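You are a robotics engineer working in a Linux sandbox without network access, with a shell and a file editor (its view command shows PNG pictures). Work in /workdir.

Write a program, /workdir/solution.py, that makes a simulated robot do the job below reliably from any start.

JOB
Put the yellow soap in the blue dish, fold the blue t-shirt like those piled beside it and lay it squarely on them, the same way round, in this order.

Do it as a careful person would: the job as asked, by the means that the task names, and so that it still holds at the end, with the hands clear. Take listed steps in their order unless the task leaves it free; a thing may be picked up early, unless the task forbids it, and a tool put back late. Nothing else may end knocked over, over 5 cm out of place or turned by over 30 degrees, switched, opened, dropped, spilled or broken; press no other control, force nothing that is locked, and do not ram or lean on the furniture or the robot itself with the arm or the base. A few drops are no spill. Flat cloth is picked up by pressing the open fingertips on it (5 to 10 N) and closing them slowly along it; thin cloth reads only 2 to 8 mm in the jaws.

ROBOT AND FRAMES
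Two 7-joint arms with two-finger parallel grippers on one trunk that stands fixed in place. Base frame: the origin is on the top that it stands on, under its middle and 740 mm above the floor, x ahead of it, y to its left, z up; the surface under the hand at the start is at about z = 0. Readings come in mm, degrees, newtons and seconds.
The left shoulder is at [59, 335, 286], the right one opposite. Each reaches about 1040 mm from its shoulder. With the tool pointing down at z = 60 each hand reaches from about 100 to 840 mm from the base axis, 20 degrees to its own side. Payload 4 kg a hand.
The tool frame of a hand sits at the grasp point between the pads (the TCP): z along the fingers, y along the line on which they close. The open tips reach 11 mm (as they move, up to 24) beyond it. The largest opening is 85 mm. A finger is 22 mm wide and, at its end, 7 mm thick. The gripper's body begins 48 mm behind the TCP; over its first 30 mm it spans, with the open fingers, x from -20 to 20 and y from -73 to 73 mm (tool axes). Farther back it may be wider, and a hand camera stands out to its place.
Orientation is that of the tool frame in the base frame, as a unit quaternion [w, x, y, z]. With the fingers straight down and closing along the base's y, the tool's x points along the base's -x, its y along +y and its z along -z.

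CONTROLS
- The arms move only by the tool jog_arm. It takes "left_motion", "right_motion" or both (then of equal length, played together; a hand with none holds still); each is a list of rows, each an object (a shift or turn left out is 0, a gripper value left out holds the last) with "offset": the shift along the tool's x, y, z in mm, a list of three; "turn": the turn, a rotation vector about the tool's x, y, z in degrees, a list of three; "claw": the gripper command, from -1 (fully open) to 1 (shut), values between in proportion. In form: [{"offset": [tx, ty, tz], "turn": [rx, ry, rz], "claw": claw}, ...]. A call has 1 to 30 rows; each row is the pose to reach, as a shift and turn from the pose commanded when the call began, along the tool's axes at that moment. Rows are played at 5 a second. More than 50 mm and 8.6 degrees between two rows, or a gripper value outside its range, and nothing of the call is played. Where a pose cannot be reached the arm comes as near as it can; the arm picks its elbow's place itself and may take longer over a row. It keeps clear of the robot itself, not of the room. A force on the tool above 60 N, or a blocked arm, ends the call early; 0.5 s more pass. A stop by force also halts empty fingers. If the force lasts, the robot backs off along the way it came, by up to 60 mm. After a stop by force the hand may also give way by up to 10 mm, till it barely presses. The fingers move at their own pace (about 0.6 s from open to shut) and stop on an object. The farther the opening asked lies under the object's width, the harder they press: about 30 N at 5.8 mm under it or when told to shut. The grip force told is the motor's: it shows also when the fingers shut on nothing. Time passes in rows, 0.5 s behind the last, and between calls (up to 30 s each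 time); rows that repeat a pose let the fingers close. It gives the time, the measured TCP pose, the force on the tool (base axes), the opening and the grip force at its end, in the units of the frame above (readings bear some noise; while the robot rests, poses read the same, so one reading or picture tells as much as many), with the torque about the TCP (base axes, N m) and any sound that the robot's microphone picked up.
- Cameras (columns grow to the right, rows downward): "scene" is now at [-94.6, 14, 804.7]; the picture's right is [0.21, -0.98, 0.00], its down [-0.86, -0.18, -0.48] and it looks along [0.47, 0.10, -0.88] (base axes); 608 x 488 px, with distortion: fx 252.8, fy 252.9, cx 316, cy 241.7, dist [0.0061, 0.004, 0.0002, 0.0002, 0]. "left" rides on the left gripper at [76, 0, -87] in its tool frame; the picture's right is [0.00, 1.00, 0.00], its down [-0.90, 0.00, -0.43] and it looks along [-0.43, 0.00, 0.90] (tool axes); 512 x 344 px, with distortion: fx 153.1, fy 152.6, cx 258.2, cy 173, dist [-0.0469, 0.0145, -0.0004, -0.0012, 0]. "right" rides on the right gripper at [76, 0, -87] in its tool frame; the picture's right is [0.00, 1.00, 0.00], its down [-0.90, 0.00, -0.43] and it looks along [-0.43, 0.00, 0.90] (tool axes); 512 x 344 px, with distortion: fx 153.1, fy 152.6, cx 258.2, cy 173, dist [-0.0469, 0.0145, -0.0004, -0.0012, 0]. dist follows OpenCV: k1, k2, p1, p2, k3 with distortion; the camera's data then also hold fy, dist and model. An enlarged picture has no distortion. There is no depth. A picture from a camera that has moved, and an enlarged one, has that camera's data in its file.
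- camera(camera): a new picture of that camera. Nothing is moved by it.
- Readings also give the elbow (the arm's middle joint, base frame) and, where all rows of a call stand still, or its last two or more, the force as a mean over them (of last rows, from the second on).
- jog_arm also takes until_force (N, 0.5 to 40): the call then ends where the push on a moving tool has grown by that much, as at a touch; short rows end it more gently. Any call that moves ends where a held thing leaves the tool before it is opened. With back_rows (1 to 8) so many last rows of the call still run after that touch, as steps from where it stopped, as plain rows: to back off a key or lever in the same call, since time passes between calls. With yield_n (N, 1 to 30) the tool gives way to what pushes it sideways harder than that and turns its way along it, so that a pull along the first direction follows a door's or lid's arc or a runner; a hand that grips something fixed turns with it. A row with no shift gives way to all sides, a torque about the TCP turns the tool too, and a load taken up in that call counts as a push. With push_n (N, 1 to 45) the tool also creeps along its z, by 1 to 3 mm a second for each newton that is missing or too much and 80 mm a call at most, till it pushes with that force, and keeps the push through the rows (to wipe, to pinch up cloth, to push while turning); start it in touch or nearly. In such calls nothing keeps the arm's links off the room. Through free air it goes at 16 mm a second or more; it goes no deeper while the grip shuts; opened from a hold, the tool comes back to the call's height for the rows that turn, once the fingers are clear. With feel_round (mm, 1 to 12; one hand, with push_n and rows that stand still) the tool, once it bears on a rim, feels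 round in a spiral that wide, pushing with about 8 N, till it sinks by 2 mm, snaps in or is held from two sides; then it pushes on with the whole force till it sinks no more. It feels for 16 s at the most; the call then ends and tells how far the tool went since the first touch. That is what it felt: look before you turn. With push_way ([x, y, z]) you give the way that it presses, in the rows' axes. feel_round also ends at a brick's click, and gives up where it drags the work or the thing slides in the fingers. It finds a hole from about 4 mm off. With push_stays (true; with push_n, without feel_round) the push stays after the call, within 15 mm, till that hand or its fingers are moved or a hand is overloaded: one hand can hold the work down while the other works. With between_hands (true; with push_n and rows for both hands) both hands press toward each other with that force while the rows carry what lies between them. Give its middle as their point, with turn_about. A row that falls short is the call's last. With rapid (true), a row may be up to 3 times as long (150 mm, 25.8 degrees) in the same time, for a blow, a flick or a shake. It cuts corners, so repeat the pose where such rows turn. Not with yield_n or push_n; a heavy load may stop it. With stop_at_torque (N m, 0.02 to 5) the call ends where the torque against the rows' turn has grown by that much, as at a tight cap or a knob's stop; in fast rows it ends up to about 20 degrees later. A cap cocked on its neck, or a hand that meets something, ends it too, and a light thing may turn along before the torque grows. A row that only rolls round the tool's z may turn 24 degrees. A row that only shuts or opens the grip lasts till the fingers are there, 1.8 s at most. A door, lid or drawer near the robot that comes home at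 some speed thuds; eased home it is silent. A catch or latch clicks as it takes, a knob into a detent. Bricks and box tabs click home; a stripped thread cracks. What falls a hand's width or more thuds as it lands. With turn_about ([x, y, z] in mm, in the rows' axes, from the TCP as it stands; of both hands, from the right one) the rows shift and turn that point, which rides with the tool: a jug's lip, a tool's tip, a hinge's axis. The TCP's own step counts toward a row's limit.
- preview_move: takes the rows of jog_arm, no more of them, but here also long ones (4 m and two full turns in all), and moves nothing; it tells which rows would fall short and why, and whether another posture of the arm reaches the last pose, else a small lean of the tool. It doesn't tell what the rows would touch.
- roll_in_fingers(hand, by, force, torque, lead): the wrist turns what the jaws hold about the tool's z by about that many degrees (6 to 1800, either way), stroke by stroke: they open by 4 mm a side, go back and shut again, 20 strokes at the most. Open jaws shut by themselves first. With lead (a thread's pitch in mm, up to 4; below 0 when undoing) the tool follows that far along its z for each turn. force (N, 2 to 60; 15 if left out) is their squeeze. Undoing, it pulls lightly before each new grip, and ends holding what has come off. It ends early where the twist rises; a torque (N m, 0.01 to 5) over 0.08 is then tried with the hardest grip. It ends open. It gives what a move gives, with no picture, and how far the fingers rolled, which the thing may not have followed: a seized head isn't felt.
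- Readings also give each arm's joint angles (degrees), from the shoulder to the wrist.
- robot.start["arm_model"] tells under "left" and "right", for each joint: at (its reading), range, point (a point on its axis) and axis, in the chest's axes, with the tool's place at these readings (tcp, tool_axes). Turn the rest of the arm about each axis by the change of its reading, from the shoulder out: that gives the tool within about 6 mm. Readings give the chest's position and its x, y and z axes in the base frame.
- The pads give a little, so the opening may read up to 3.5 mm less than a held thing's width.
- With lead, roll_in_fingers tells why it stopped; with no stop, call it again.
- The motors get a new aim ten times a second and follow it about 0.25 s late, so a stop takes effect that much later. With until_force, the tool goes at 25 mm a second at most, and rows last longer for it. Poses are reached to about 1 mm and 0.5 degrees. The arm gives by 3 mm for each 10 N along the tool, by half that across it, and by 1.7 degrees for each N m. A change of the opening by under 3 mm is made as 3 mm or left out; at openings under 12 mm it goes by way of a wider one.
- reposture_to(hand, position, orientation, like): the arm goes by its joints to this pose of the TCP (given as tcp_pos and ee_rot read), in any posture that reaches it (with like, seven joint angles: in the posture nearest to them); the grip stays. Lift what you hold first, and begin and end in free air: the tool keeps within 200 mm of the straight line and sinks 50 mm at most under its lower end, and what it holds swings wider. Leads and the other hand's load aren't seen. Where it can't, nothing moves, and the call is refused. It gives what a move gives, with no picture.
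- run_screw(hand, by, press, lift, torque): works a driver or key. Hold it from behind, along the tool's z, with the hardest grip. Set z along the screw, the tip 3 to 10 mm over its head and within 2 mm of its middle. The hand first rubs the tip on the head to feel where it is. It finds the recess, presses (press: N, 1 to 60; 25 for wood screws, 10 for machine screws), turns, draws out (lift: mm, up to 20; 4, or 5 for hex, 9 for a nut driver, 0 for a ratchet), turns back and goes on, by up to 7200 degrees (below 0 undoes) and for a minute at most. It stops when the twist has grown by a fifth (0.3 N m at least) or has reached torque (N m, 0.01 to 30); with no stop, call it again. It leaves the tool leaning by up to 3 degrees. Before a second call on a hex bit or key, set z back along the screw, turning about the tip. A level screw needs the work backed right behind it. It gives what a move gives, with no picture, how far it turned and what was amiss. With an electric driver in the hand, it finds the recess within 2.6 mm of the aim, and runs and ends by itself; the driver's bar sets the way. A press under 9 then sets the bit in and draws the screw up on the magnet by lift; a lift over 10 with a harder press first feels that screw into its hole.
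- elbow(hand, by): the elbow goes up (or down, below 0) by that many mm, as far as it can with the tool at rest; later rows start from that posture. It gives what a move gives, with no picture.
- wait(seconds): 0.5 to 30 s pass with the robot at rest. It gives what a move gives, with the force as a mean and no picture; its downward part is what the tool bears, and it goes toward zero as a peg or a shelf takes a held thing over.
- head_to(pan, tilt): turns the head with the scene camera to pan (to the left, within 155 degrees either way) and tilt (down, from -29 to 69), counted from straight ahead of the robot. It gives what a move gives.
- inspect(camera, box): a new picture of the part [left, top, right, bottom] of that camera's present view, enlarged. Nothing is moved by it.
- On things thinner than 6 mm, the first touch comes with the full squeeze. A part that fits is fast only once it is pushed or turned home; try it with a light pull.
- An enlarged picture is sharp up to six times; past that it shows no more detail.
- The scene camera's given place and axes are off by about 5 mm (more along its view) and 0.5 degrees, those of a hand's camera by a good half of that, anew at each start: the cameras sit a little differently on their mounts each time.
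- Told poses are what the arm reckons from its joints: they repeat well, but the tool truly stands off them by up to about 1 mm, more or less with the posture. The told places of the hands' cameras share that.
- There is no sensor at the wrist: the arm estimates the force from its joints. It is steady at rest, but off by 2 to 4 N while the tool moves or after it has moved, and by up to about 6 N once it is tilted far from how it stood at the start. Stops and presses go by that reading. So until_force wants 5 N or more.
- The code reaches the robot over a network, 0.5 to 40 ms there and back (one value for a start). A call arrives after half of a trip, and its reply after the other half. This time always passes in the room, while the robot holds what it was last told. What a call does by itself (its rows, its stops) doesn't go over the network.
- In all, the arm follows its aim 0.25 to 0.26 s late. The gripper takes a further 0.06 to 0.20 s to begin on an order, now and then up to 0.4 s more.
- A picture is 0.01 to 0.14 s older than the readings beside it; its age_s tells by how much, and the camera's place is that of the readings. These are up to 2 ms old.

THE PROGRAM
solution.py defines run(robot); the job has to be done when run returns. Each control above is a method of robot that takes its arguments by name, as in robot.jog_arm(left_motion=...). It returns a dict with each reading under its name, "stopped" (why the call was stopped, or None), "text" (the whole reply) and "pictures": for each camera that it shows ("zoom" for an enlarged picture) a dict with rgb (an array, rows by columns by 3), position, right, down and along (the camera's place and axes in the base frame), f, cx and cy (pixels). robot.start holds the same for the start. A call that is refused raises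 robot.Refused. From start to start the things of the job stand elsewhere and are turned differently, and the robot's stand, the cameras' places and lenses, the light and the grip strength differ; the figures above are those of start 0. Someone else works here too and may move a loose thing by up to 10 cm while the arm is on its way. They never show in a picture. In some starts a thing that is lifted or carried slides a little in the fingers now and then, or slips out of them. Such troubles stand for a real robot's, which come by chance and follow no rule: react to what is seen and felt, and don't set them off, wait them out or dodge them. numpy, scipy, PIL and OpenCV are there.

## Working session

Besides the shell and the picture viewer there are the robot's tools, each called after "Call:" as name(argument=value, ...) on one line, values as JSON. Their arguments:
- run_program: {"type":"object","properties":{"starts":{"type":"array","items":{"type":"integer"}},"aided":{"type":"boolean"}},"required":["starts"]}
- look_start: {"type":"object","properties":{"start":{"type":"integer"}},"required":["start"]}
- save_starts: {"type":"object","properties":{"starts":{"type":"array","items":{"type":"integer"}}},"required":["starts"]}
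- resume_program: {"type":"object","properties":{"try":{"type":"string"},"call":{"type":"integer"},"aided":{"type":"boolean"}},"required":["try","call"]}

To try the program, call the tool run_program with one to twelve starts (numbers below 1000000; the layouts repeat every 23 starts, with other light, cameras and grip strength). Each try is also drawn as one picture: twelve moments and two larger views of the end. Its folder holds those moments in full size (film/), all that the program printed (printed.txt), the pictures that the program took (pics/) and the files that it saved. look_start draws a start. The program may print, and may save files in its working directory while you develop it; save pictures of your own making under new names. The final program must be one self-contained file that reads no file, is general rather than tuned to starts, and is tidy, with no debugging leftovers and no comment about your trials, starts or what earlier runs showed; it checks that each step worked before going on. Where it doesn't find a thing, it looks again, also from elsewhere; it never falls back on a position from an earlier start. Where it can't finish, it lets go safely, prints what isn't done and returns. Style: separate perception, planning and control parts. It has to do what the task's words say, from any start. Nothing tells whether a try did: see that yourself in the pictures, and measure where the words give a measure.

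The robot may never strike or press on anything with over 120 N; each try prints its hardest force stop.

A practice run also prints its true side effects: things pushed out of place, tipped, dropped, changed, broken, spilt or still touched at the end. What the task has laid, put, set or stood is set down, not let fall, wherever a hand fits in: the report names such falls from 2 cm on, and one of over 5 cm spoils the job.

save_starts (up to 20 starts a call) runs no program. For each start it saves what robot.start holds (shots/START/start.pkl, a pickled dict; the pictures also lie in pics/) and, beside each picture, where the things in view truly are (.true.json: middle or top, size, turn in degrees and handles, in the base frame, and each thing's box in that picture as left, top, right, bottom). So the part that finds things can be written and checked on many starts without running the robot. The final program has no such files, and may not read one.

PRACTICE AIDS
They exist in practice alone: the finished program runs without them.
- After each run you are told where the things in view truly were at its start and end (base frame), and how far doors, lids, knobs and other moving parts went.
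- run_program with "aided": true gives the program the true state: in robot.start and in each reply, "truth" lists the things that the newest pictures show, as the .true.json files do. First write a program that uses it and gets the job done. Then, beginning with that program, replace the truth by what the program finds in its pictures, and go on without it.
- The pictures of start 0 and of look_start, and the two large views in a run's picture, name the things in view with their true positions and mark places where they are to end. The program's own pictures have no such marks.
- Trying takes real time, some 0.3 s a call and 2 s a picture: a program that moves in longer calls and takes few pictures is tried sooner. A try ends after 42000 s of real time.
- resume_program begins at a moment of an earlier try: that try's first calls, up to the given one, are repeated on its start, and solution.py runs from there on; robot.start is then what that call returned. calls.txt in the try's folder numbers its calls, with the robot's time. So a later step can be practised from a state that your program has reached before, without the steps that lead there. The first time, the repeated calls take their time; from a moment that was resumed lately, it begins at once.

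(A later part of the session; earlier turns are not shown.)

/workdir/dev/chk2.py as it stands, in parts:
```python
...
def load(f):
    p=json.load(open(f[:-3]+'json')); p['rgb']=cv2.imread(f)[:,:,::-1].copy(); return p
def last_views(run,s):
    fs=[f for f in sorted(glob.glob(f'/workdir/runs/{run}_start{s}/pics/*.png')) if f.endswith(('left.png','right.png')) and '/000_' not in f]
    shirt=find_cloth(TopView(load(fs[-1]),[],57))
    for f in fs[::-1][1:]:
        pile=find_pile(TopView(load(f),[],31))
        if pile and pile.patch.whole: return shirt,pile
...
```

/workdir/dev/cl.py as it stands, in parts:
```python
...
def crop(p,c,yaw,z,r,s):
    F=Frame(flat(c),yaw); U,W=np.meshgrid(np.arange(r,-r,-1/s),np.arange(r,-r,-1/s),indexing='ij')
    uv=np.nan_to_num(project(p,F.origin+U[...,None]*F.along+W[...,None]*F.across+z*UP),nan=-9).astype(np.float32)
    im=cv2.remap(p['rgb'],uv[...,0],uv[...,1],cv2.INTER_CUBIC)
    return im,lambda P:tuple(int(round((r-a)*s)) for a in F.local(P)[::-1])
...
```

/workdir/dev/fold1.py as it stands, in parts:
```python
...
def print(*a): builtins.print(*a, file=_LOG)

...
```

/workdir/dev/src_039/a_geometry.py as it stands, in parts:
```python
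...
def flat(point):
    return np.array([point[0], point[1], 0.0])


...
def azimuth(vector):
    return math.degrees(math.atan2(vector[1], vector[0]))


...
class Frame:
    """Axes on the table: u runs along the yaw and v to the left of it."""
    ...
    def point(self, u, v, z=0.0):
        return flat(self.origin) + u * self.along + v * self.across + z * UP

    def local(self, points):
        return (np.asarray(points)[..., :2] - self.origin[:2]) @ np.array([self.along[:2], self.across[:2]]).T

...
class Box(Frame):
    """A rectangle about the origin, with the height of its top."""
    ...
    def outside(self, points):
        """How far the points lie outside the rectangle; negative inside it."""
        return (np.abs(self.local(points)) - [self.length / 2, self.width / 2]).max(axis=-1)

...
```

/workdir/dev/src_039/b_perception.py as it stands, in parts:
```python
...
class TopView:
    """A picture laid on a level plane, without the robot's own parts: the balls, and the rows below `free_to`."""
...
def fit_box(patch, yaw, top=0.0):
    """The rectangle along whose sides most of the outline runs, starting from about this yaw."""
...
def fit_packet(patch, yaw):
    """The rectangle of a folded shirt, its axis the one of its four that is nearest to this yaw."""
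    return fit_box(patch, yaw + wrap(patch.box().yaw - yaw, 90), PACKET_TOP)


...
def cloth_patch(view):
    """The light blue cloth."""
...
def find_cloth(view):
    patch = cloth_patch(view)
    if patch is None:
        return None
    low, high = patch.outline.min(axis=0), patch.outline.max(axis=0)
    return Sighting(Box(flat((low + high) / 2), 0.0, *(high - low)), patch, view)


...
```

View /workdir/dev/m.png

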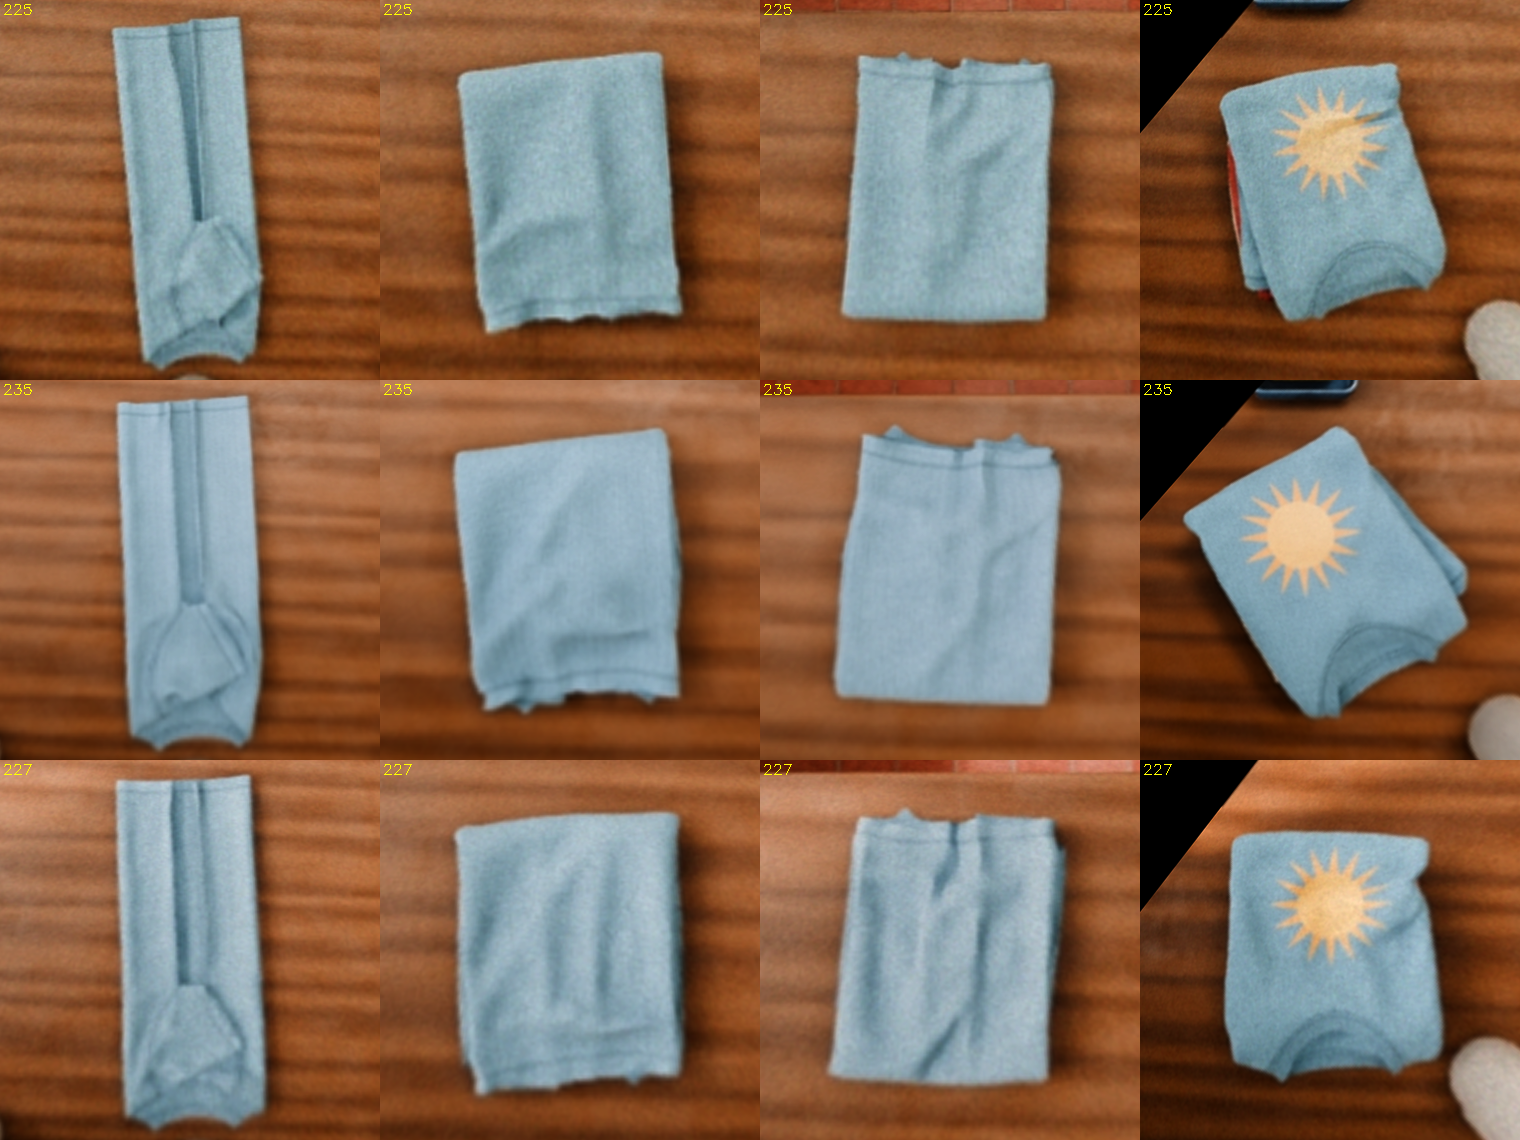

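```bash
cd /workdir; cat dev/cl.py | head -30; cat > dev/strips.py <<'EOF'
"""strips.py K RUN:start ...: the K-th last cloth picture (5 strip, 6 after first side, 7 open) of tries, upright"""
import sys; sys.path.insert(0,'/workdir/dev')
from chk2 import load
from cl import *
K=int(sys.argv[1]); ims=[]
for a in sys.argv[2:]:
    run,s=a.split(':')
    fs=[f for f in sorted(glob.glob(f'/workdir/runs/{run}_start{s}/pics/*.png')) if f.endswith(('left.png','right.png')) and '/000_' not in f]
    p=load(fs[-K]); c=find_cloth(TopView(p,[],6)); b=fit_box(c.patch,0)
    half=130 if K==5 else 230
    im,px=crop(p,b.origin,b.yaw,6,270,1.0); im=cv2.resize(im,(540,540))[:,270-half:270+half].copy()
    g=im.astype(np.float32); m=np.percentile(g[180:360,half-60:half+60,1],70); im=np.clip(255*(g/m*0.8)**2.2,0,255).astype(np.uint8)
    cv2.putText(im,f'{s} w{b.width:.0f}',(2,14),0,.5,(255,255,0)); ims.append(im); print(s,np.round([b.yaw,b.length,b.width]))
n=6 if K==5 else 4
while len(ims)%n: ims.append(ims[0]*0)
cv2.imwrite('/workdir/dev/m.png',np.vstack([np.hstack(ims[i:i+n]) for i in range(0,len(ims),n)])[:,:,::-1])
EOF
python dev/strips.py 5 $(for s in $(seq 224 235); do echo 039:$s; done)
```

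```text
"""cl.py RUN cols scale which(1-based, or -1 last) starts... : top views of the cloth sightings"""
import sys, pickle, glob, os
sys.path.insert(0,'/workdir/dev')
exec(open('/workdir/src/a_geometry.py').read()+open('/workdir/src/b_perception.py').read()+open('/workdir/dev/extra.py').read())
from ortho import project
def crop(p,c,yaw,z,r,s):
    F=Frame(flat(c),yaw); U,W=np.meshgrid(np.arange(r,-r,-1/s),np.arange(r,-r,-1/s),indexing='ij')
    uv=np.nan_to_num(project(p,F.origin+U[...,None]*F.along+W[...,None]*F.across+z*UP),nan=-9).astype(np.float32)
    im=cv2.remap(p['rgb'],uv[...,0],uv[...,1],cv2.INTER_CUBIC)
    return im,lambda P:tuple(int(round((r-a)*s)) for a in F.local(P)[::-1])
if __name__=='__main__':
    run,cols,size,r=sys.argv[1],int(sys.argv[2]),int(sys.argv[3]),float(sys.argv[4]); ims=[]
    for s in sys.argv[6:]:
        fs=sorted(glob.glob(f'/workdir/runs/{run}_start{s}/cloth*.pkl'),key=lambda f:int(f.split('cloth')[-1][:-4]))
        for k in map(int,sys.argv[5].split(',')):
            if not fs or k>len(fs): continue
            D=pickle.load(open(fs[k-1 if k>0 else k],'rb')); pi=D['truth']['folded red t-shirt']; c=D['box'][0]; yaw=0
            on=np.linalg.norm(c[:2]-pi['centre'][:2])<120
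            if on: c,yaw=pi['centre'],pi['yaw']-90
            im,px=crop(D['picture'],c,yaw,D['height'],r,size/2/r); im=cv2.resize(im,(size,size))
            g=im.astype(np.float32); m=np.percentile(g[size//3:2*size//3,size//3:2*size//3,1],70); im=np.clip(255*(g/m*0.8)**1.6,0,255).astype(np.uint8)
            if on:
                for q in Box(flat(c),yaw,244,215).corners(): cv2.drawMarker(im,px(q),(0,255,0),cv2.MARKER_CROSS,9)
            t=D['truth']['blue t-shirt']
            cv2.putText(im,f"{s}:{k} z{t.get('top_z','')}",(2,12),0,.45,(255,255,0)); ims.append(im)
    while len(ims)%cols: ims.append(ims[0]*0)
    cv2.imwrite('/workdir/dev/m.png',np.vstack([np.hstack(ims[i:i+cols]) for i in range(0,len(ims),cols)])[:,:,::-1])
224 [  3. 487. 194.]
225 [  5. 478. 179.]
226 [  4. 485. 199.]
227 [  2. 486. 199.]
228 [  5. 484. 198.]
229 [  2. 483. 191.]
230 [  2. 485. 195.]
231 [  3. 488. 205.]
232 [  5. 482. 184.]
233 [  4. 484. 197.]
234 [  2. 482. 191.]
235 [  3. 485. 191.]
```

View /workdir/dev/m.png

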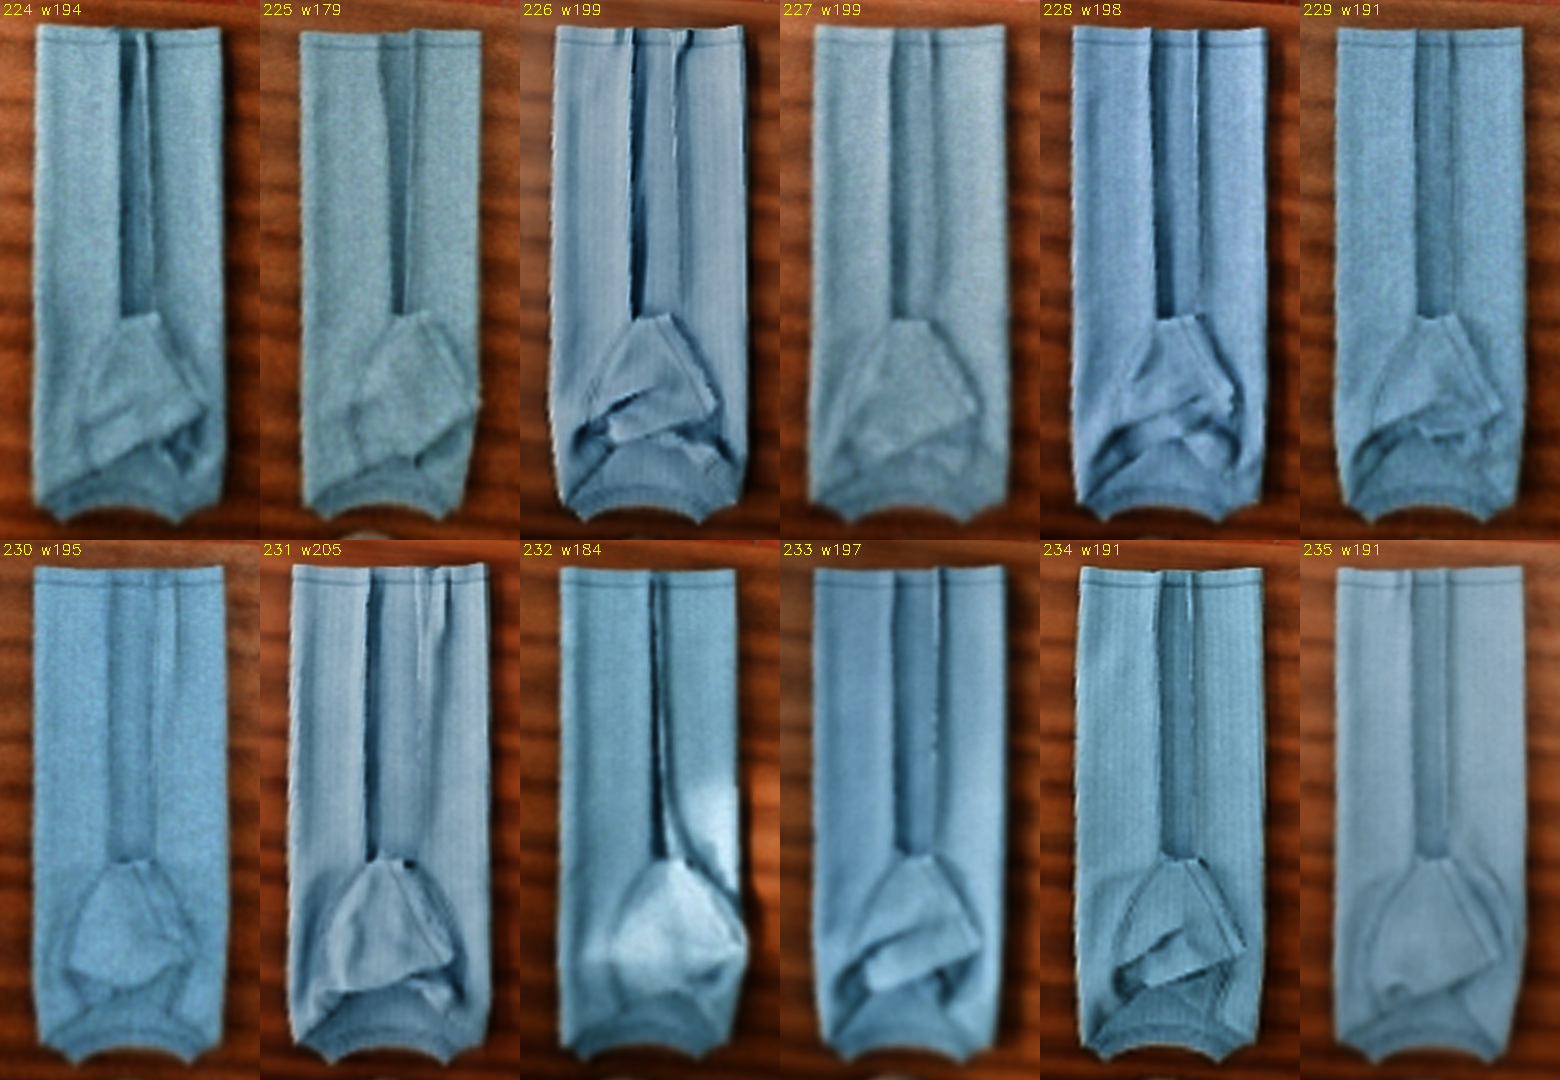

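```bash
cd /workdir; for k in 5 6 7 8 9 10; do echo "== o_v$k"; grep -v '^$' dev/o_v$k.py | cut -c1-220 | head -32; done; cat dev/sf.py | head -40
```

```text
== o_v5
V = {}
_carry = Rig.carry
def carry(self, paths):
    n = len(paths['left'])
    def part(a, b): _carry(self, {h: p[a:b] for h, p in paths.items()})
    if n != 20: return _carry(self, paths)
    for k, (a, b) in enumerate(((0, 12), (12, 20))):
        part(a, b); sample(self, f'l{k:02d}', V['job'].pile)
Rig.carry = carry
_init = Job.__init__
def init(self, robot): _init(self, robot); V['job'] = self
Job.__init__ = init
TABLE = {0: 'A', 1: 'B', 2: 'A', 3: 'B', 6: 'A', 8: 'B', 9: 'A', 10: 'B', 11: 'A', 13: 'B', 14: 'A', 19: 'B'}
_run = run
def run(robot):
    k = which(robot); v = TABLE.get(k, 'A')
    globals().update(dict(A=dict(CREASE_ALLOWANCE=1.0, HEM_TAPER=10.0), B=dict(CREASE_ALLOWANCE=3.0, HEM_TAPER=17.0))[v])
    log(k, v)
    try: _run(Spy(robot))
    except Exception: log(traceback.format_exc())
== o_v6
V = {}
_init = Job.__init__
def init(self, robot): _init(self, robot); V['job'] = self
Job.__init__ = init
def pat(job, spots, force):
    rig, pile = job.rig, job.pile; hand = hand_for(pile.origin)
    poses = [fingertip_pose(pile.point(u, 0, pile.top + 45), pile.across, w) for u, w in spots]
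    flipped = rig.approach({hand: [poses[0].shifted(60 * UP)] + poses})
    for p in poses:
        p = p.flipped() if flipped[hand] else p
        rig.must_move({hand: [p.shifted(15 * UP), p]}, 30.0)
        rig.move({hand: [p] * 12}, push_n=force)
        log('PAT', rr(rig.pose(hand).position - p.position))
        rig.must_move({hand: [p.shifted(15 * UP)]}, 20.0)
    rig.lift_clear()
    job.locate_cloth(pile.top + 16, 330, pile.origin, facing=None)
_ps = Job.pile_shirt
def pile_shirt(self):
    try: _ps(self)
    except Failure as e: log('FAULT', e); raise
    if V['k'] in (1, 3, 10, 12, 16, 18): pat(self, [(95, 85), (55, 85), (0, 85)], 10)
Job.pile_shirt = pile_shirt
_run = run
def run(robot):
    V['k'] = which(robot)
    try: _run(Spy(robot))
    except Exception: log(traceback.format_exc())
== o_v7
V = {}
_sq = Job.square_packet
def square_packet(self):
    global WORTH_SQUARING
    WORTH_SQUARING = 5.0
    _sq(self)
Job.square_packet = square_packet
_pt = plan_turn
def plan_turn(packet, goal, angle):
    log('TURN', rr(packet.local(goal)), round(angle, 1)); return _pt(packet, goal, angle)
_ps = Job.pile_shirt
def pile_shirt(self):
    try: _ps(self)
    except Failure as e: log('FAULT', e); raise
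Job.pile_shirt = pile_shirt
_run = run
def run(robot):
    try: _run(Spy(robot))
    except Exception: log(traceback.format_exc())
== o_v8
_fs = find_swing
def find_swing(before, after, strip):
    a = _fs(before, after, strip); log('SWING', round(a, 2), 'neck shift', round(-math.radians(a) * 445, 1)); return a
_ph = plan_hem_fold
def plan_hem_fold(*a):
    p = _ph(*a); log('HEM', *[(rr(q.lift[-1].position), rr(q.carry[-1].position)) for q in p.values()]); return p
_ps = Job.pile_shirt
def pile_shirt(self):
    try: _ps(self)
    except Failure as e: log('FAULT', e); raise
Job.pile_shirt = pile_shirt
_run = run
def run(robot):
    try: _run(Spy(robot))
    except Exception: log(traceback.format_exc())
_cc = Job.calibrate_camera
def calibrate_camera(self):
    _cc(self); log('CAL', {h: np.round(e, 1).tolist() for h, e in self.rig.camera_errors.items()})
Job.calibrate_camera = calibrate_camera
== o_v9
_fs = find_swing
def find_swing(before, after, strip):
    a = _fs(before, after, strip); log('SWING', round(a, 2), 'neck shift', round(-math.radians(a) * 445, 1))
    pickle.dump((before.picture, after.picture, (strip.origin, strip.yaw, strip.length, strip.width), dict(TRUTH)), open('swing.pkl', 'wb')); return a
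_ps = Job.pile_shirt
def pile_shirt(self):
    try: _ps(self)
    except Failure as e: log('FAULT', e); raise
Job.pile_shirt = pile_shirt
_cc = Job.calibrate_camera
def calibrate_camera(self):
    _cc(self); log('CAL', {h: np.round(e, 1).tolist() for h, e in self.rig.camera_errors.items()})
Job.calibrate_camera = calibrate_camera
TABLE = {}
for ks, v in (((17, 13, 0), (1.5, 28)), ((10, 5, 3), (1.5, 34)), ((18, 12, 16), (3.0, 28)), ((4, 8, 19), (3.0, 34))):
    for k in ks: TABLE[k] = dict(SHOULDER_TAPER=v[0], PACKET_LEAN=float(v[1]))
_run = run
def run(robot):
    v = TABLE.get(which(robot), {}); globals().update(v); log('VARIANT', *v.values())
    try: _run(Spy(robot))
    except Exception: log(traceback.format_exc())
== o_v10
TABLE = {s: dict(ROUND_FINGERTIP=16.0) for s in (74, 120, 63, 65, 36, 69, 73)}
TABLE.update({s: dict(ROUND_FINGERTIP=28.0) for s in (97, 143, 109, 132, 106)})
def which(robot):
    for s in TABLE:
        st = pickle.load(open(f'/workdir/shots/{s}/start.pkl', 'rb'))
        if np.allclose(st['pictures']['scene']['position'], robot.start['pictures']['scene']['position'], atol=0.3) and np.allclose(st['left_tcp_pos'], robot.start['left_tcp_pos'], atol=1): return s
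def put_cloth(self, paths):
    self.carry(self.stage(paths, 'carry'))
    on_pile = abs(self.pose('left').position[1]) > 400 and abs(self.pose('right').position[1]) > 300 and len(paths) == 2
    def show(name):
        if on_pile and 'Fake' not in type(self.robot.r).__name__:
            T = tips(self); zoom_at(self, name, (T['left'] + T['right']) / 2 - [60, 20, 0], 50); snap(self, name + 'R', 'right')
            t = TRUTH.get('blue t-shirt'); p = TRUTH.get('folded red t-shirt')
            if t and p:
                F = Frame(flat(p['centre']), p['yaw'] - 90)
                log('LAY', name, 'tips', *[rr([*F.local(T[h]), T[h][2]]) for h in HANDS], 'centre', rr(F.local(np.array(t['centre']))), 'neck', rr(F.local(np.array(t['neck']))), 'corners', *[rr([*F.local(np.array(q)), q[
    show('held')
    if any(map(self.holds_cloth, paths)):
        self.move(self.stage(paths, 'release'), 25.0)
    else:
        self.let_go(paths)
    show('free')
Rig.put_cloth = put_cloth
_run = run
def run(robot):
    s = which(robot); v = TABLE.get(s, {}); globals().update(v); log('START', s); log('VARIANT', *v.values())
    try: _run(Spy(robot))
    except Exception: log(traceback.format_exc())
"""sf.py RUN ks starts: sightings during the side folds, with the true neck and corners"""
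import sys; sys.path.insert(0,'/workdir/dev')
from cl import *
ims=[]; size,r=380,300
for s in sys.argv[3:]:
    fs=sorted(glob.glob(f'/workdir/runs/{sys.argv[1]}_start{s}/cloth*.pkl'),key=lambda f:int(f.split('cloth')[-1][:-4]))
    for k in map(int,sys.argv[2].split(',')):
        D=pickle.load(open(fs[k-1],'rb')); t=D['truth']['blue t-shirt']
        im,px=crop(D['picture'],np.array([320,t['neck'][1]+15,0]),4,D['height'],r,size/2/r); im=cv2.resize(im,(size,size))
        g=im.astype(np.float32); m=np.percentile(g[size//3:2*size//3,size//3:2*size//3,1],70); im=np.clip(255*(g/m*0.8)**2,0,255).astype(np.uint8)
        for q in t['own_corners']: cv2.circle(im,px(np.array(q)),3,(255,0,0),-1)
        cv2.circle(im,px(np.array(t['neck'])),3,(255,255,0),-1)
        cv2.putText(im,f"{s}:{k} neck {t['neck'][:2]}",(2,12),0,.45,(255,255,0)); ims.append(im)
while len(ims)%4: ims.append(ims[0]*0)
cv2.imwrite('/workdir/dev/m.png',np.vstack([np.hstack(ims[i:i+4]) for i in range(0,len(ims),4)])[:,:,::-1])
```

```bash
cd /workdir; ls runs/029_start* -d; d=$(ls -d runs/029_start* | head -1); ls $d; sed -n 55,100p $d/log.txt | cut -c1-330
```

```text
runs/029_start106
runs/029_start109
runs/029_start120
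runs/029_start132
runs/029_start143
runs/029_start36
runs/029_start63
runs/029_start65
runs/029_start69
runs/029_start73
runs/029_start74
runs/029_start97
calls.txt
cloth1.pkl
cloth2.pkl
cloth3.pkl
cloth4.pkl
cloth5.pkl
cloth6.pkl
film
film.png
log.txt
pics
printed.txt
solution.py
v_free.png
v_freeR.png
v_held.png
v_heldR.png
59 jog t=137.1 real=405 R[556, -88, 126] F[0, 0, 0] w=40.3 g=0.1 E109 
60 rep t=139.6 real=412 R[556, -88, 126] F[-1, 0, 0] w=40.3 g=0.0 E109 
61 jog t=142.9 real=423 L[235, -195, 129] F[-1, 1, 0] w=40.3 g=0.0 E267 
62 rep t=144.8 real=428 L[236, -193, 127] F[0, 0, -1] w=40.3 g=0.1 E197 
63 jog t=146.4 real=443 L[236, -193, 26] F[0, 0, -1] w=40.3 g=0.0 R[556, -88, 27] F[0, 0, 0] w=40.3 g=0.0 E210 
64 jog t=149.3 real=622 L[226, -182, 26] F[2, -1, 5] w=2.2 g=41.7 R[556, -70, 25] F[0, -2, 8] w=4.8 g=10.6 E203 push_n 
65 jog t=150.4 real=701 L[222, -234, 29] F[-1, 0, -1] w=2.2 g=41.8 R[553, -128, 31] F[-1, 1, 1] w=4.8 g=9.9 E187 
66 jog t=153.4 real=852 L[202, 36, 35] F[1, 0, 1] w=2.2 g=41.8 R[546, -14, 34] F[0, 0, 1] w=4.8 g=10.1 E217 
67 jog t=155.9 real=917 L[200, 73, 122] F[0, 0, -2] w=40.3 g=0.0 R[543, 21, 122] F[-1, 0, 0] w=40.7 g=0.1 E180 
68 jog t=160.3 real=929 R[392, -430, 234] F[0, 0, 0] w=85.1 g=0.1 E181 
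69 rep t=163.7 real=939 R[392, -431, 233] F[0, 0, 0] w=85.1 g=0.2 E181 
70 jog t=166.6 real=947 L[294, 49, 459] F[-1, 0, -2] w=84.7 g=0.0 E127 
71 rep t=167.5 real=950 L[296, 49, 459] F[-2, 0, -2] w=84.7 g=0.1 E131 
SEEN blue t-shirt [324, 93] [0, 500, 384] truth {'centre': [305, 47, 4], 'corners': [[169, 284, 2], [94, -90, 5], [570, -68, 13], [559, 207, 2]], 'top_z': 36, 'own_corners': [[559, 207, 2], [561, 7, 17], [173, 55, 14], [169, 284, 2]], 'lies_open': 1, 'neck': [84, 5, 2]}
73 jog t=172.6 real=966 L[539, 200, 125] F[-1, 1, -1] w=40.3 g=0.0 E320 
74 rep t=175.6 real=976 L[540, 199, 126] F[0, 0, -1] w=40.3 g=0.1 E392 
75 jog t=181.3 real=993 R[211, 264, 127] F[0, -1, 0] w=39.6 g=0.1 E392 
76 rep t=182.7 real=997 R[213, 265, 127] F[0, -1, 0] w=39.6 g=0.0 E392 
77 jog t=184.4 real=1013 L[540, 199, 26] F[0, 0, -1] w=40.3 g=0.0 R[213, 264, 26] F[-1, 0, 0] w=39.6 g=0.1 E418 
78 jog t=187.3 real=1136 L[542, 181, 25] F[-1, 3, 6] w=4.8 g=11.0 R[205, 252, 25] F[0, 2, 7] w=4.4 g=7.2 E424 push_n 
79 jog t=188.2 real=1182 L[540, 176, 31] F[0, 0, -1] w=4.8 g=10.3 R[200, 242, 30] F[0, 1, 0] w=4.4 g=6.5 E432 
80 jog t=191.3 real=1332 L[545, 63, 36] F[0, 2, 0] w=4.8 g=9.6 R[214, -24, 36] F[0, 1, -1] w=4.1 g=6.0 E455 
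81 jog t=193.8 real=1393 L[548, 28, 122] F[1, 0, -2] w=40.0 g=0.1 R[214, -60, 122] F[0, 1, 0] w=40.7 g=0.0 E439 
82 jog t=198.9 real=1405 R[392, -431, 232] F[-1, 1, 1] w=85.1 g=0.1 E439 
83 rep t=200.7 real=1409 R[392, -431, 233] F[-1, 0, 1] w=85.1 g=0.2 E439 
84 rep t=203.7 real=1416 L[548, 28, 122] F[-1, 0, -2] w=40.0 g=0.0 E347 
85 jog t=206.6 real=1421 L[306, 14, 458] F[0, 1, -2] w=85.1 g=0.1 E149 
SEEN blue t-shirt [326, 13] [0, 498, 216] truth {'centre': [309, 13, 7], 'corners': [[82, 87, 2], [95, -85, 5], [571, -67, 12], [564, 120, 2]], 'top_z': 39, 'own_corners': [[563, 43, 18], [561, 7, 17], [172, 59, 7], [180, -53, 13]], 'lies_open': 1, 'neck': [86, 10, 2]}
87 jog t=213.5 real=1440 L[556, 98, 129] F[-1, 1, -2] w=52.5 g=0.1 E340 
88 rep t=215.9 real=1447 L[556, 96, 128] F[-1, 1, -1] w=52.5 g=0.0 E304 
89 jog t=220.9 real=1464 R[563, -45, 128] F[-1, 0, 0] w=52.5 g=0.1 E304 
90 rep t=222.8 real=1471 R[562, -45, 129] F[-1, 0, 1] w=52.5 g=0.0 E304 
91 jog t=224.3 real=1484 L[556, 97, 29] F[0, 1, -1] w=52.5 g=0.0 R[563, -45, 27] F[-2, 0, 1] w=52.5 g=0.0 E334 
93 jog t=227.9 real=1665 L[533, 94, 27] F[2, 2, 6] w=7.8 g=16.7 R[540, -45, 26] F[0, 1, 6] w=6.7 g=16.9 E320 push_n 
94 jog t=229.0 real=1726 L[576, 98, 34] F[-1, -1, -1] w=7.8 g=17.0 R[583, -47, 33] F[-2, 2, 0] w=6.3 g=15.8 E320 
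96 jog t=233.5 real=1988 L[160, 68, 46] F[0, -1, -1] w=7.8 g=16.8 R[172, -73, 47] F[0, 2, 1] w=6.3 g=16.4 E71 
97 jog t=236.1 real=2059 L[125, 64, 133] F[0, 0, -3] w=39.6 g=0.1 R[138, -77, 134] F[-1, 0, 0] w=40.3 g=0.0 E24 
98 jog t=242.2 real=2073 R[393, -429, 232] F[0, 1, -1] w=85.1 g=0.1 E24 
99 rep t=245.9 real=2081 R[391, -430, 233] F[0, 1, -1] w=85.1 g=0.1 E24 
100 jog t=250.2 real=2090 L[222, 9, 306] F[-1, 1, -1] w=85.1 g=0.1 E60 
101 rep t=254.6 real=2101 L[222, 10, 305] F[-1, 0, -2] w=85.1 g=0.1 E138 
SEEN blue t-shirt [239, 4] [0, 250, 214] truth {'centre': [249, 5, 12], 'corners': [[114, 77, 13], [143, -94, 31], [361, -84, 7], [347, 109, 6]], 'top_z': 35, 'own_corners': [[118, 15, 2], [134, -30, 4], [216, 55, 5], [226, -56, 9]], 'lies_open': 0, 'neck': [133, 5, 2]}
103 jog t=260.0 real=2115 L[391, 430, 230] F[0, 0, -1] w=85.1 g=0.1 E127 
104 rep t=261.4 real=2120 L[391, 431, 233] F[-1, 0, -1] w=85.1 g=0.0 E118 
105 jog t=266.1 real=2132 R[246, 4, 133] F[0, 0, 0] w=85.1 g=0.1 E118 
106 rep t=267.7 real=2136 R[244, 3, 131] F[0, 0, 0] w=85.1 g=0.1 E118 
```

```bash
cd /workdir; cat > dev/crease.py <<'EOF'
"""crease.py RUN...: the creases' distances from the body's axis (aided runs), and what they foretell"""
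import sys, glob, pickle, re
sys.path.insert(0,'/workdir/dev')
from cl import *
A=[]
for run in sys.argv[1:]:
  for d in sorted(glob.glob(f'/workdir/runs/{run}_start*')):
    fs=sorted(glob.glob(d+'/cloth*.pkl'),key=lambda f:int(f.split('cloth')[-1][:-4]))
    D=[pickle.load(open(f,'rb')) for f in fs]; k=[i for i,x in enumerate(D) if x['height']>40]
    if not k or k[0]!=5: continue
    T=[x['truth']['blue t-shirt'] for x in D]; Pa=[cloth_patch(TopView(x['picture'],x['balls'],x['height'])) for x in D]
    first=-1 if T[0]['neck'][1]>0 else 1
    F=fit_box(Pa[2],3); o=F.local(Pa[2].outline); n=F.local(np.array(T[2]['neck'])); O=F.local(np.array(T[2]['own_corners']))
    def sides(o,u):
        m=np.abs(o[:,0]-u)<15; c=o[m,1].mean(); return np.array([o[m&(o[:,1]>c),1].mean(),o[m&(o[:,1]<c),1].mean()])
    e=sides(o,F.length/2-30); mid=e.mean()+((e[0]-O[0,1])-(O[1,1]-e[1]))/2
    B=Frame(F.point(*n),F.yaw+math.degrees(math.atan2(mid-n[1],F.length/2-n[0]))); o=B.local(Pa[2].outline)
    c=np.array([np.abs(sides(o,u)) for u in (60,150,240,440)])
    if first==1: c=c[:,::-1]
    # after the first fold
    n1=np.array(T[1]['neck'],float); h=np.array(T[1]['own_corners'][0 if first==-1 else 1],float); L=np.linalg.norm((h-n1)[:2])
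    B1=Frame(flat(n1),azimuth(h-n1)+first*math.degrees(math.asin(182/L))); o1=B1.local(Pa[1].outline)
    c1=[abs(sides(o1,u)[1 if first==-1 else 0]) for u in (60,240,440)]
    pi=D[5]['truth']['folded red t-shirt']; P=Box(flat(pi['centre']),pi['yaw']-90,233,210,41)
    hem=P.local(np.array(T[5]['own_corners']))[:2,1]; neck=P.local(np.array(T[5]['neck']))[1]
    b=fit_packet(Pa[5],P.yaw); q=Pa[5].outline; stick=b.outside(q[b.local(q)[:,0]>-b.length/2]).max()
    row=[int(run),int(d.split('start')[-1]),first,*c1,*c[:,1],*c[:,0],hem.mean(),neck,np.ptp(hem),stick,b.yaw-P.yaw,P.yaw]; A.append(row)
    print(*[f'{x:4.0f}' for x in row])
A=np.array(A); np.save('/tmp/crease.npy',A)
print('     run start first | after 1st: 60 240 440 | 1st: 60 150 240 440 | 2nd: 60 150 240 440 | hem neck gap stick yawerr yaw')
for r in np.unique(A[:,0]):
    print(*[f'{x:4.0f}' for x in A[A[:,0]==r].mean(0)]); print(*[f'{x:4.1f}' for x in A[A[:,0]==r].std(0)])
EOF
python dev/crease.py 022 023 027 029
```

```text
  22    0   -1   95  100   98   98  104  102   99   97   95   93   94   19   10   95    3   -4    5
  22   10   -1  107  106  102  108  107  105  100   96   98   99   98   12   -1  143   11   -0    1
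  22   11   -1   98  100   97  100  104  103  100  106  102  102  100   -2  -11   98    7    1    5
  22   12   -1   89   91   87   95   98   98  100  113  107  106  102  -24   15  149    9   -2  -23
  22   13   -1  100  101   98   99  102  101   98  103  100   99   97  -18    9  121   12   -5  -30
  22   14   -1  108  105  103  109  110  107  101   95   94   93   94    2   -3  113    7    1   15
  22   16   -1  109  104   96  110  110  108  102  100   99   99   97   -8  -18  129    6    1   -6
  22   17   -1   87   89   90   99  100  101   99   96   92   92   94   -5   -8  126    3    2   23
  22    2   -1  112  111  105  112  112  110  100   90   91   92   94    2    5  110   10   -2  -14
  22    5   -1   98   99   92  107  110  108  100   88   88   89   93  -18  -23  113    7    5   32
  22    7    1  101  103  104  103  104  105  107  104  102   99   97   -4    2  110    8   -1   -7
  22    8   -1   89   91   91   91   95   96  101   87   87   89   81    0    7  102    6   -2   14
  23   24   -1  109  111  108  109  110  109  103   92   95   98   99    6    2  101    7   -2    8
  23   26   -1  100  103  105  101  103  102  100  102  100  100  100   -7   14  148    7   -2  -22
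  23   27   -1  105  105  101  106  107  106  101  104   98   97   95   -7   10  103    9   -3   -8
  23   28   -1   92   96   94   93   97   98   97  107  104  104  102  -10   21  138    6   -3   32
  23   29   -1  101  101   97  109  110  105   98   98   98  101  100  -11  -21  122    6    4  -15
  23   31   -1  112  114  109  112  112  112  108  100   99  101  103   -1   -8  124    9    2   14
  23   32   -1  106  105  105  110  109  106  103   95   95   95   98    5   -4  139   10    1   -4
  23   33   -1  102  103  100  107  107  105  101   95   95   98   98   10  -15  127   12    1    1
  23   38   -1   96  103  104   97  103  102  101   93   93   94   96   11    1  109    5   -2  -20
  23   39   -1   98  105  104  109  110  109  105   96   92   93   97   12   -2  125    9    1   -6
  23   41   -1   93   99  102  103  104  106  105   90   89   90   96   -6  -13  110    7    3   11
  23   42   -1  100   99   90  103  106  104  102  102  100  101  101   -2    7  133    2   -0   15
  27   35   -1   85   95   95   87   98   99  100   90   96   99   98  -12   -4  128    5    1  -23
  27   36   -1  101  106  104  105  110  110  105   89   92   94   96   -9  -10  158   10    1  -30
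  27   49   -1   87   96   96   91  100   99   98   94   93   94   95    2    5  120    6   -1  -22
  27   54   -1   91  101   99   91  103  105  103   93   96  100   99  -11    0  118    5    2   14
  27   62   -1   87   98  103   94  103  105  106   79   84   87   95  -11    3  128    8    0   -6
  27   63   -1   89  105  107   91  102  105  105   93   93   95   96  -14  -20   81    3    5   23
  27   65   -1  103  106  103  105  109  106   99   68   73   78   86    5  -28  116    7    5   15
  27   69   -1   86   94   93   93  102  101  100   93   97  100   98    7    9  140    9   -1    5
  27   73   -1   90   99   99   92   97  100   97   86   94   98   99  -10   -3   94    3    1   -8
  27   74   -1   90  100   99   92  104  105  104   90   94   96   96  -14   -3   98    6    1   32
  27   79   -1   83   95   97   91  101  102  103   86   89   92   99   -1   -5  119    5    1    1
  27   87   -1   90   99   99   90   97  100   98   97  100  103  104   -3   -5  108    4    1   11
  29  106   -1  105  103   98  107  108  105   99   88   91   91   94   -1    1   91    7   -3   15
  29  109   -1   96   98   94  103  103  101   95   97   96   96   95   -5  -10  102    6    1   23
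  29  120   -1   99  102   99  102  102  100   94   84   89   91   93   -9  -15   86    4    1   32
  29  132   -1   94   98   98   93   98   97   94   97   96   97   98   -1   16  130   10   -5   23
  29  143   -1   84   88   85   96  102   98   97   89   85   86   84    5   -7   70    7   -3   32
  29   36   -1  107  105  103  107  107  105  101   99   98  101   99   -8   -7  135    6    0  -30
  29   63   -1   95  101  103   97  102  103  102   99   97   95   95  -25    2  107   10    0   23
  29   65   -1  104  104   99  111  111  108   98   83   85   87   90   -7  -25   85    7   -0   15
  29   69   -1   89   92   91   92   97   98  100   89   91   90   90   -1   16  123    5   -4    5
  29   73   -1   97   98   96   98   98   97   94   95   96   98   98   -7   -5  101    6   -1   -8
  29   74   -1   92   96   94   98  103  102   98  100   92   89   91   11   -0   95    5   -0   32
  29   97   -1   98   99   97   98  101  100  100   95   95   94   93    2   15   99    9   -5   32
     run start first | after 1st: 60 240 440 | 1st: 60 150 240 440 | 2nd: 60 150 240 440 | hem neck gap stick yawerr yaw
  22   10   -1   99  100   97  102  105  104  101   98   96   96   95   -4   -1  117    7   -1    1
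 0.0  5.1  0.6  8.0  6.6  5.5  6.2  5.2  4.1  2.1  7.4  5.8  5.3  5.0 12.0 11.4 16.2  2.9  2.6 17.6
  23   32   -1  101  104  102  105  107  106  102   98   97   98   99    0   -1  123    7    0    0
 0.0  5.9  0.0  5.9  4.6  5.2  5.4  4.0  3.6  2.9  4.9  4.1  3.9  2.5  8.1 11.9 14.4  2.4  2.2 15.4
  27   62   -1   90  100  100   94  102  103  102   88   92   95   97   -6   -5  117    6    1    1
 0.0 15.5  0.0  5.7  4.1  3.9  5.2  4.1  3.3  3.2  7.5  6.8  6.5  3.9  7.1  9.8 19.9  2.0  1.9 18.5
  29   91   -1   97   99   96  100  103  101   98   93   92   93   93   -4   -2  102    7   -2   16
 0.0 30.8  0.0  6.3  4.8  4.9  5.5  4.1  3.4  2.7  5.7  4.4  4.4  4.1  8.6 12.1 18.4  1.8  2.1 18.2
```

```bash
cd /workdir; ls runs/039_start227 runs/039_start227/film; tail -22 runs/039_start227/calls.txt | cut -c1-200; python - <<'EOF'
import cv2,glob
for f in sorted(glob.glob('/workdir/runs/039_start227/film/*'))[-3:]: print(f,cv2.imread(f).shape)
EOF
```

```text
runs/039_start227:
calls.txt
film
film.png
pics
printed.txt
solution.py

runs/039_start227/film:
00_0s.png
01_20s.png
02_45s.png
03_73s.png
04_101s.png
05_121s.png
06_154s.png
07_187s.png
08_216s.png
09_256s.png
10_323s.png
11_360s.png
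100 267.1 s camera
101 272.4 s jog_arm
102 280.5 s reposture_to
103 280.5 s camera
104 287.6 s jog_arm
105 295.0 s reposture_to
106 299.8 s jog_arm
107 304.2 s reposture_to
108 305.8 s jog_arm
109 309.4 s jog_arm
110 310.1 s jog_arm
111 316.6 s jog_arm
112 322.8 s jog_arm
113 325.7 s jog_arm
114 331.0 s jog_arm
115 335.7 s jog_arm
116 338.9 s reposture_to
117 341.9 s jog_arm
118 354.9 s reposture_to
119 355.0 s camera
120 357.9 s jog_arm
121 360.4 s reposture_to
/workdir/runs/039_start227/film/09_256s.png (400, 640, 3)
/workdir/runs/039_start227/film/10_323s.png (400, 640, 3)
/workdir/runs/039_start227/film/11_360s.png (400, 640, 3)
```

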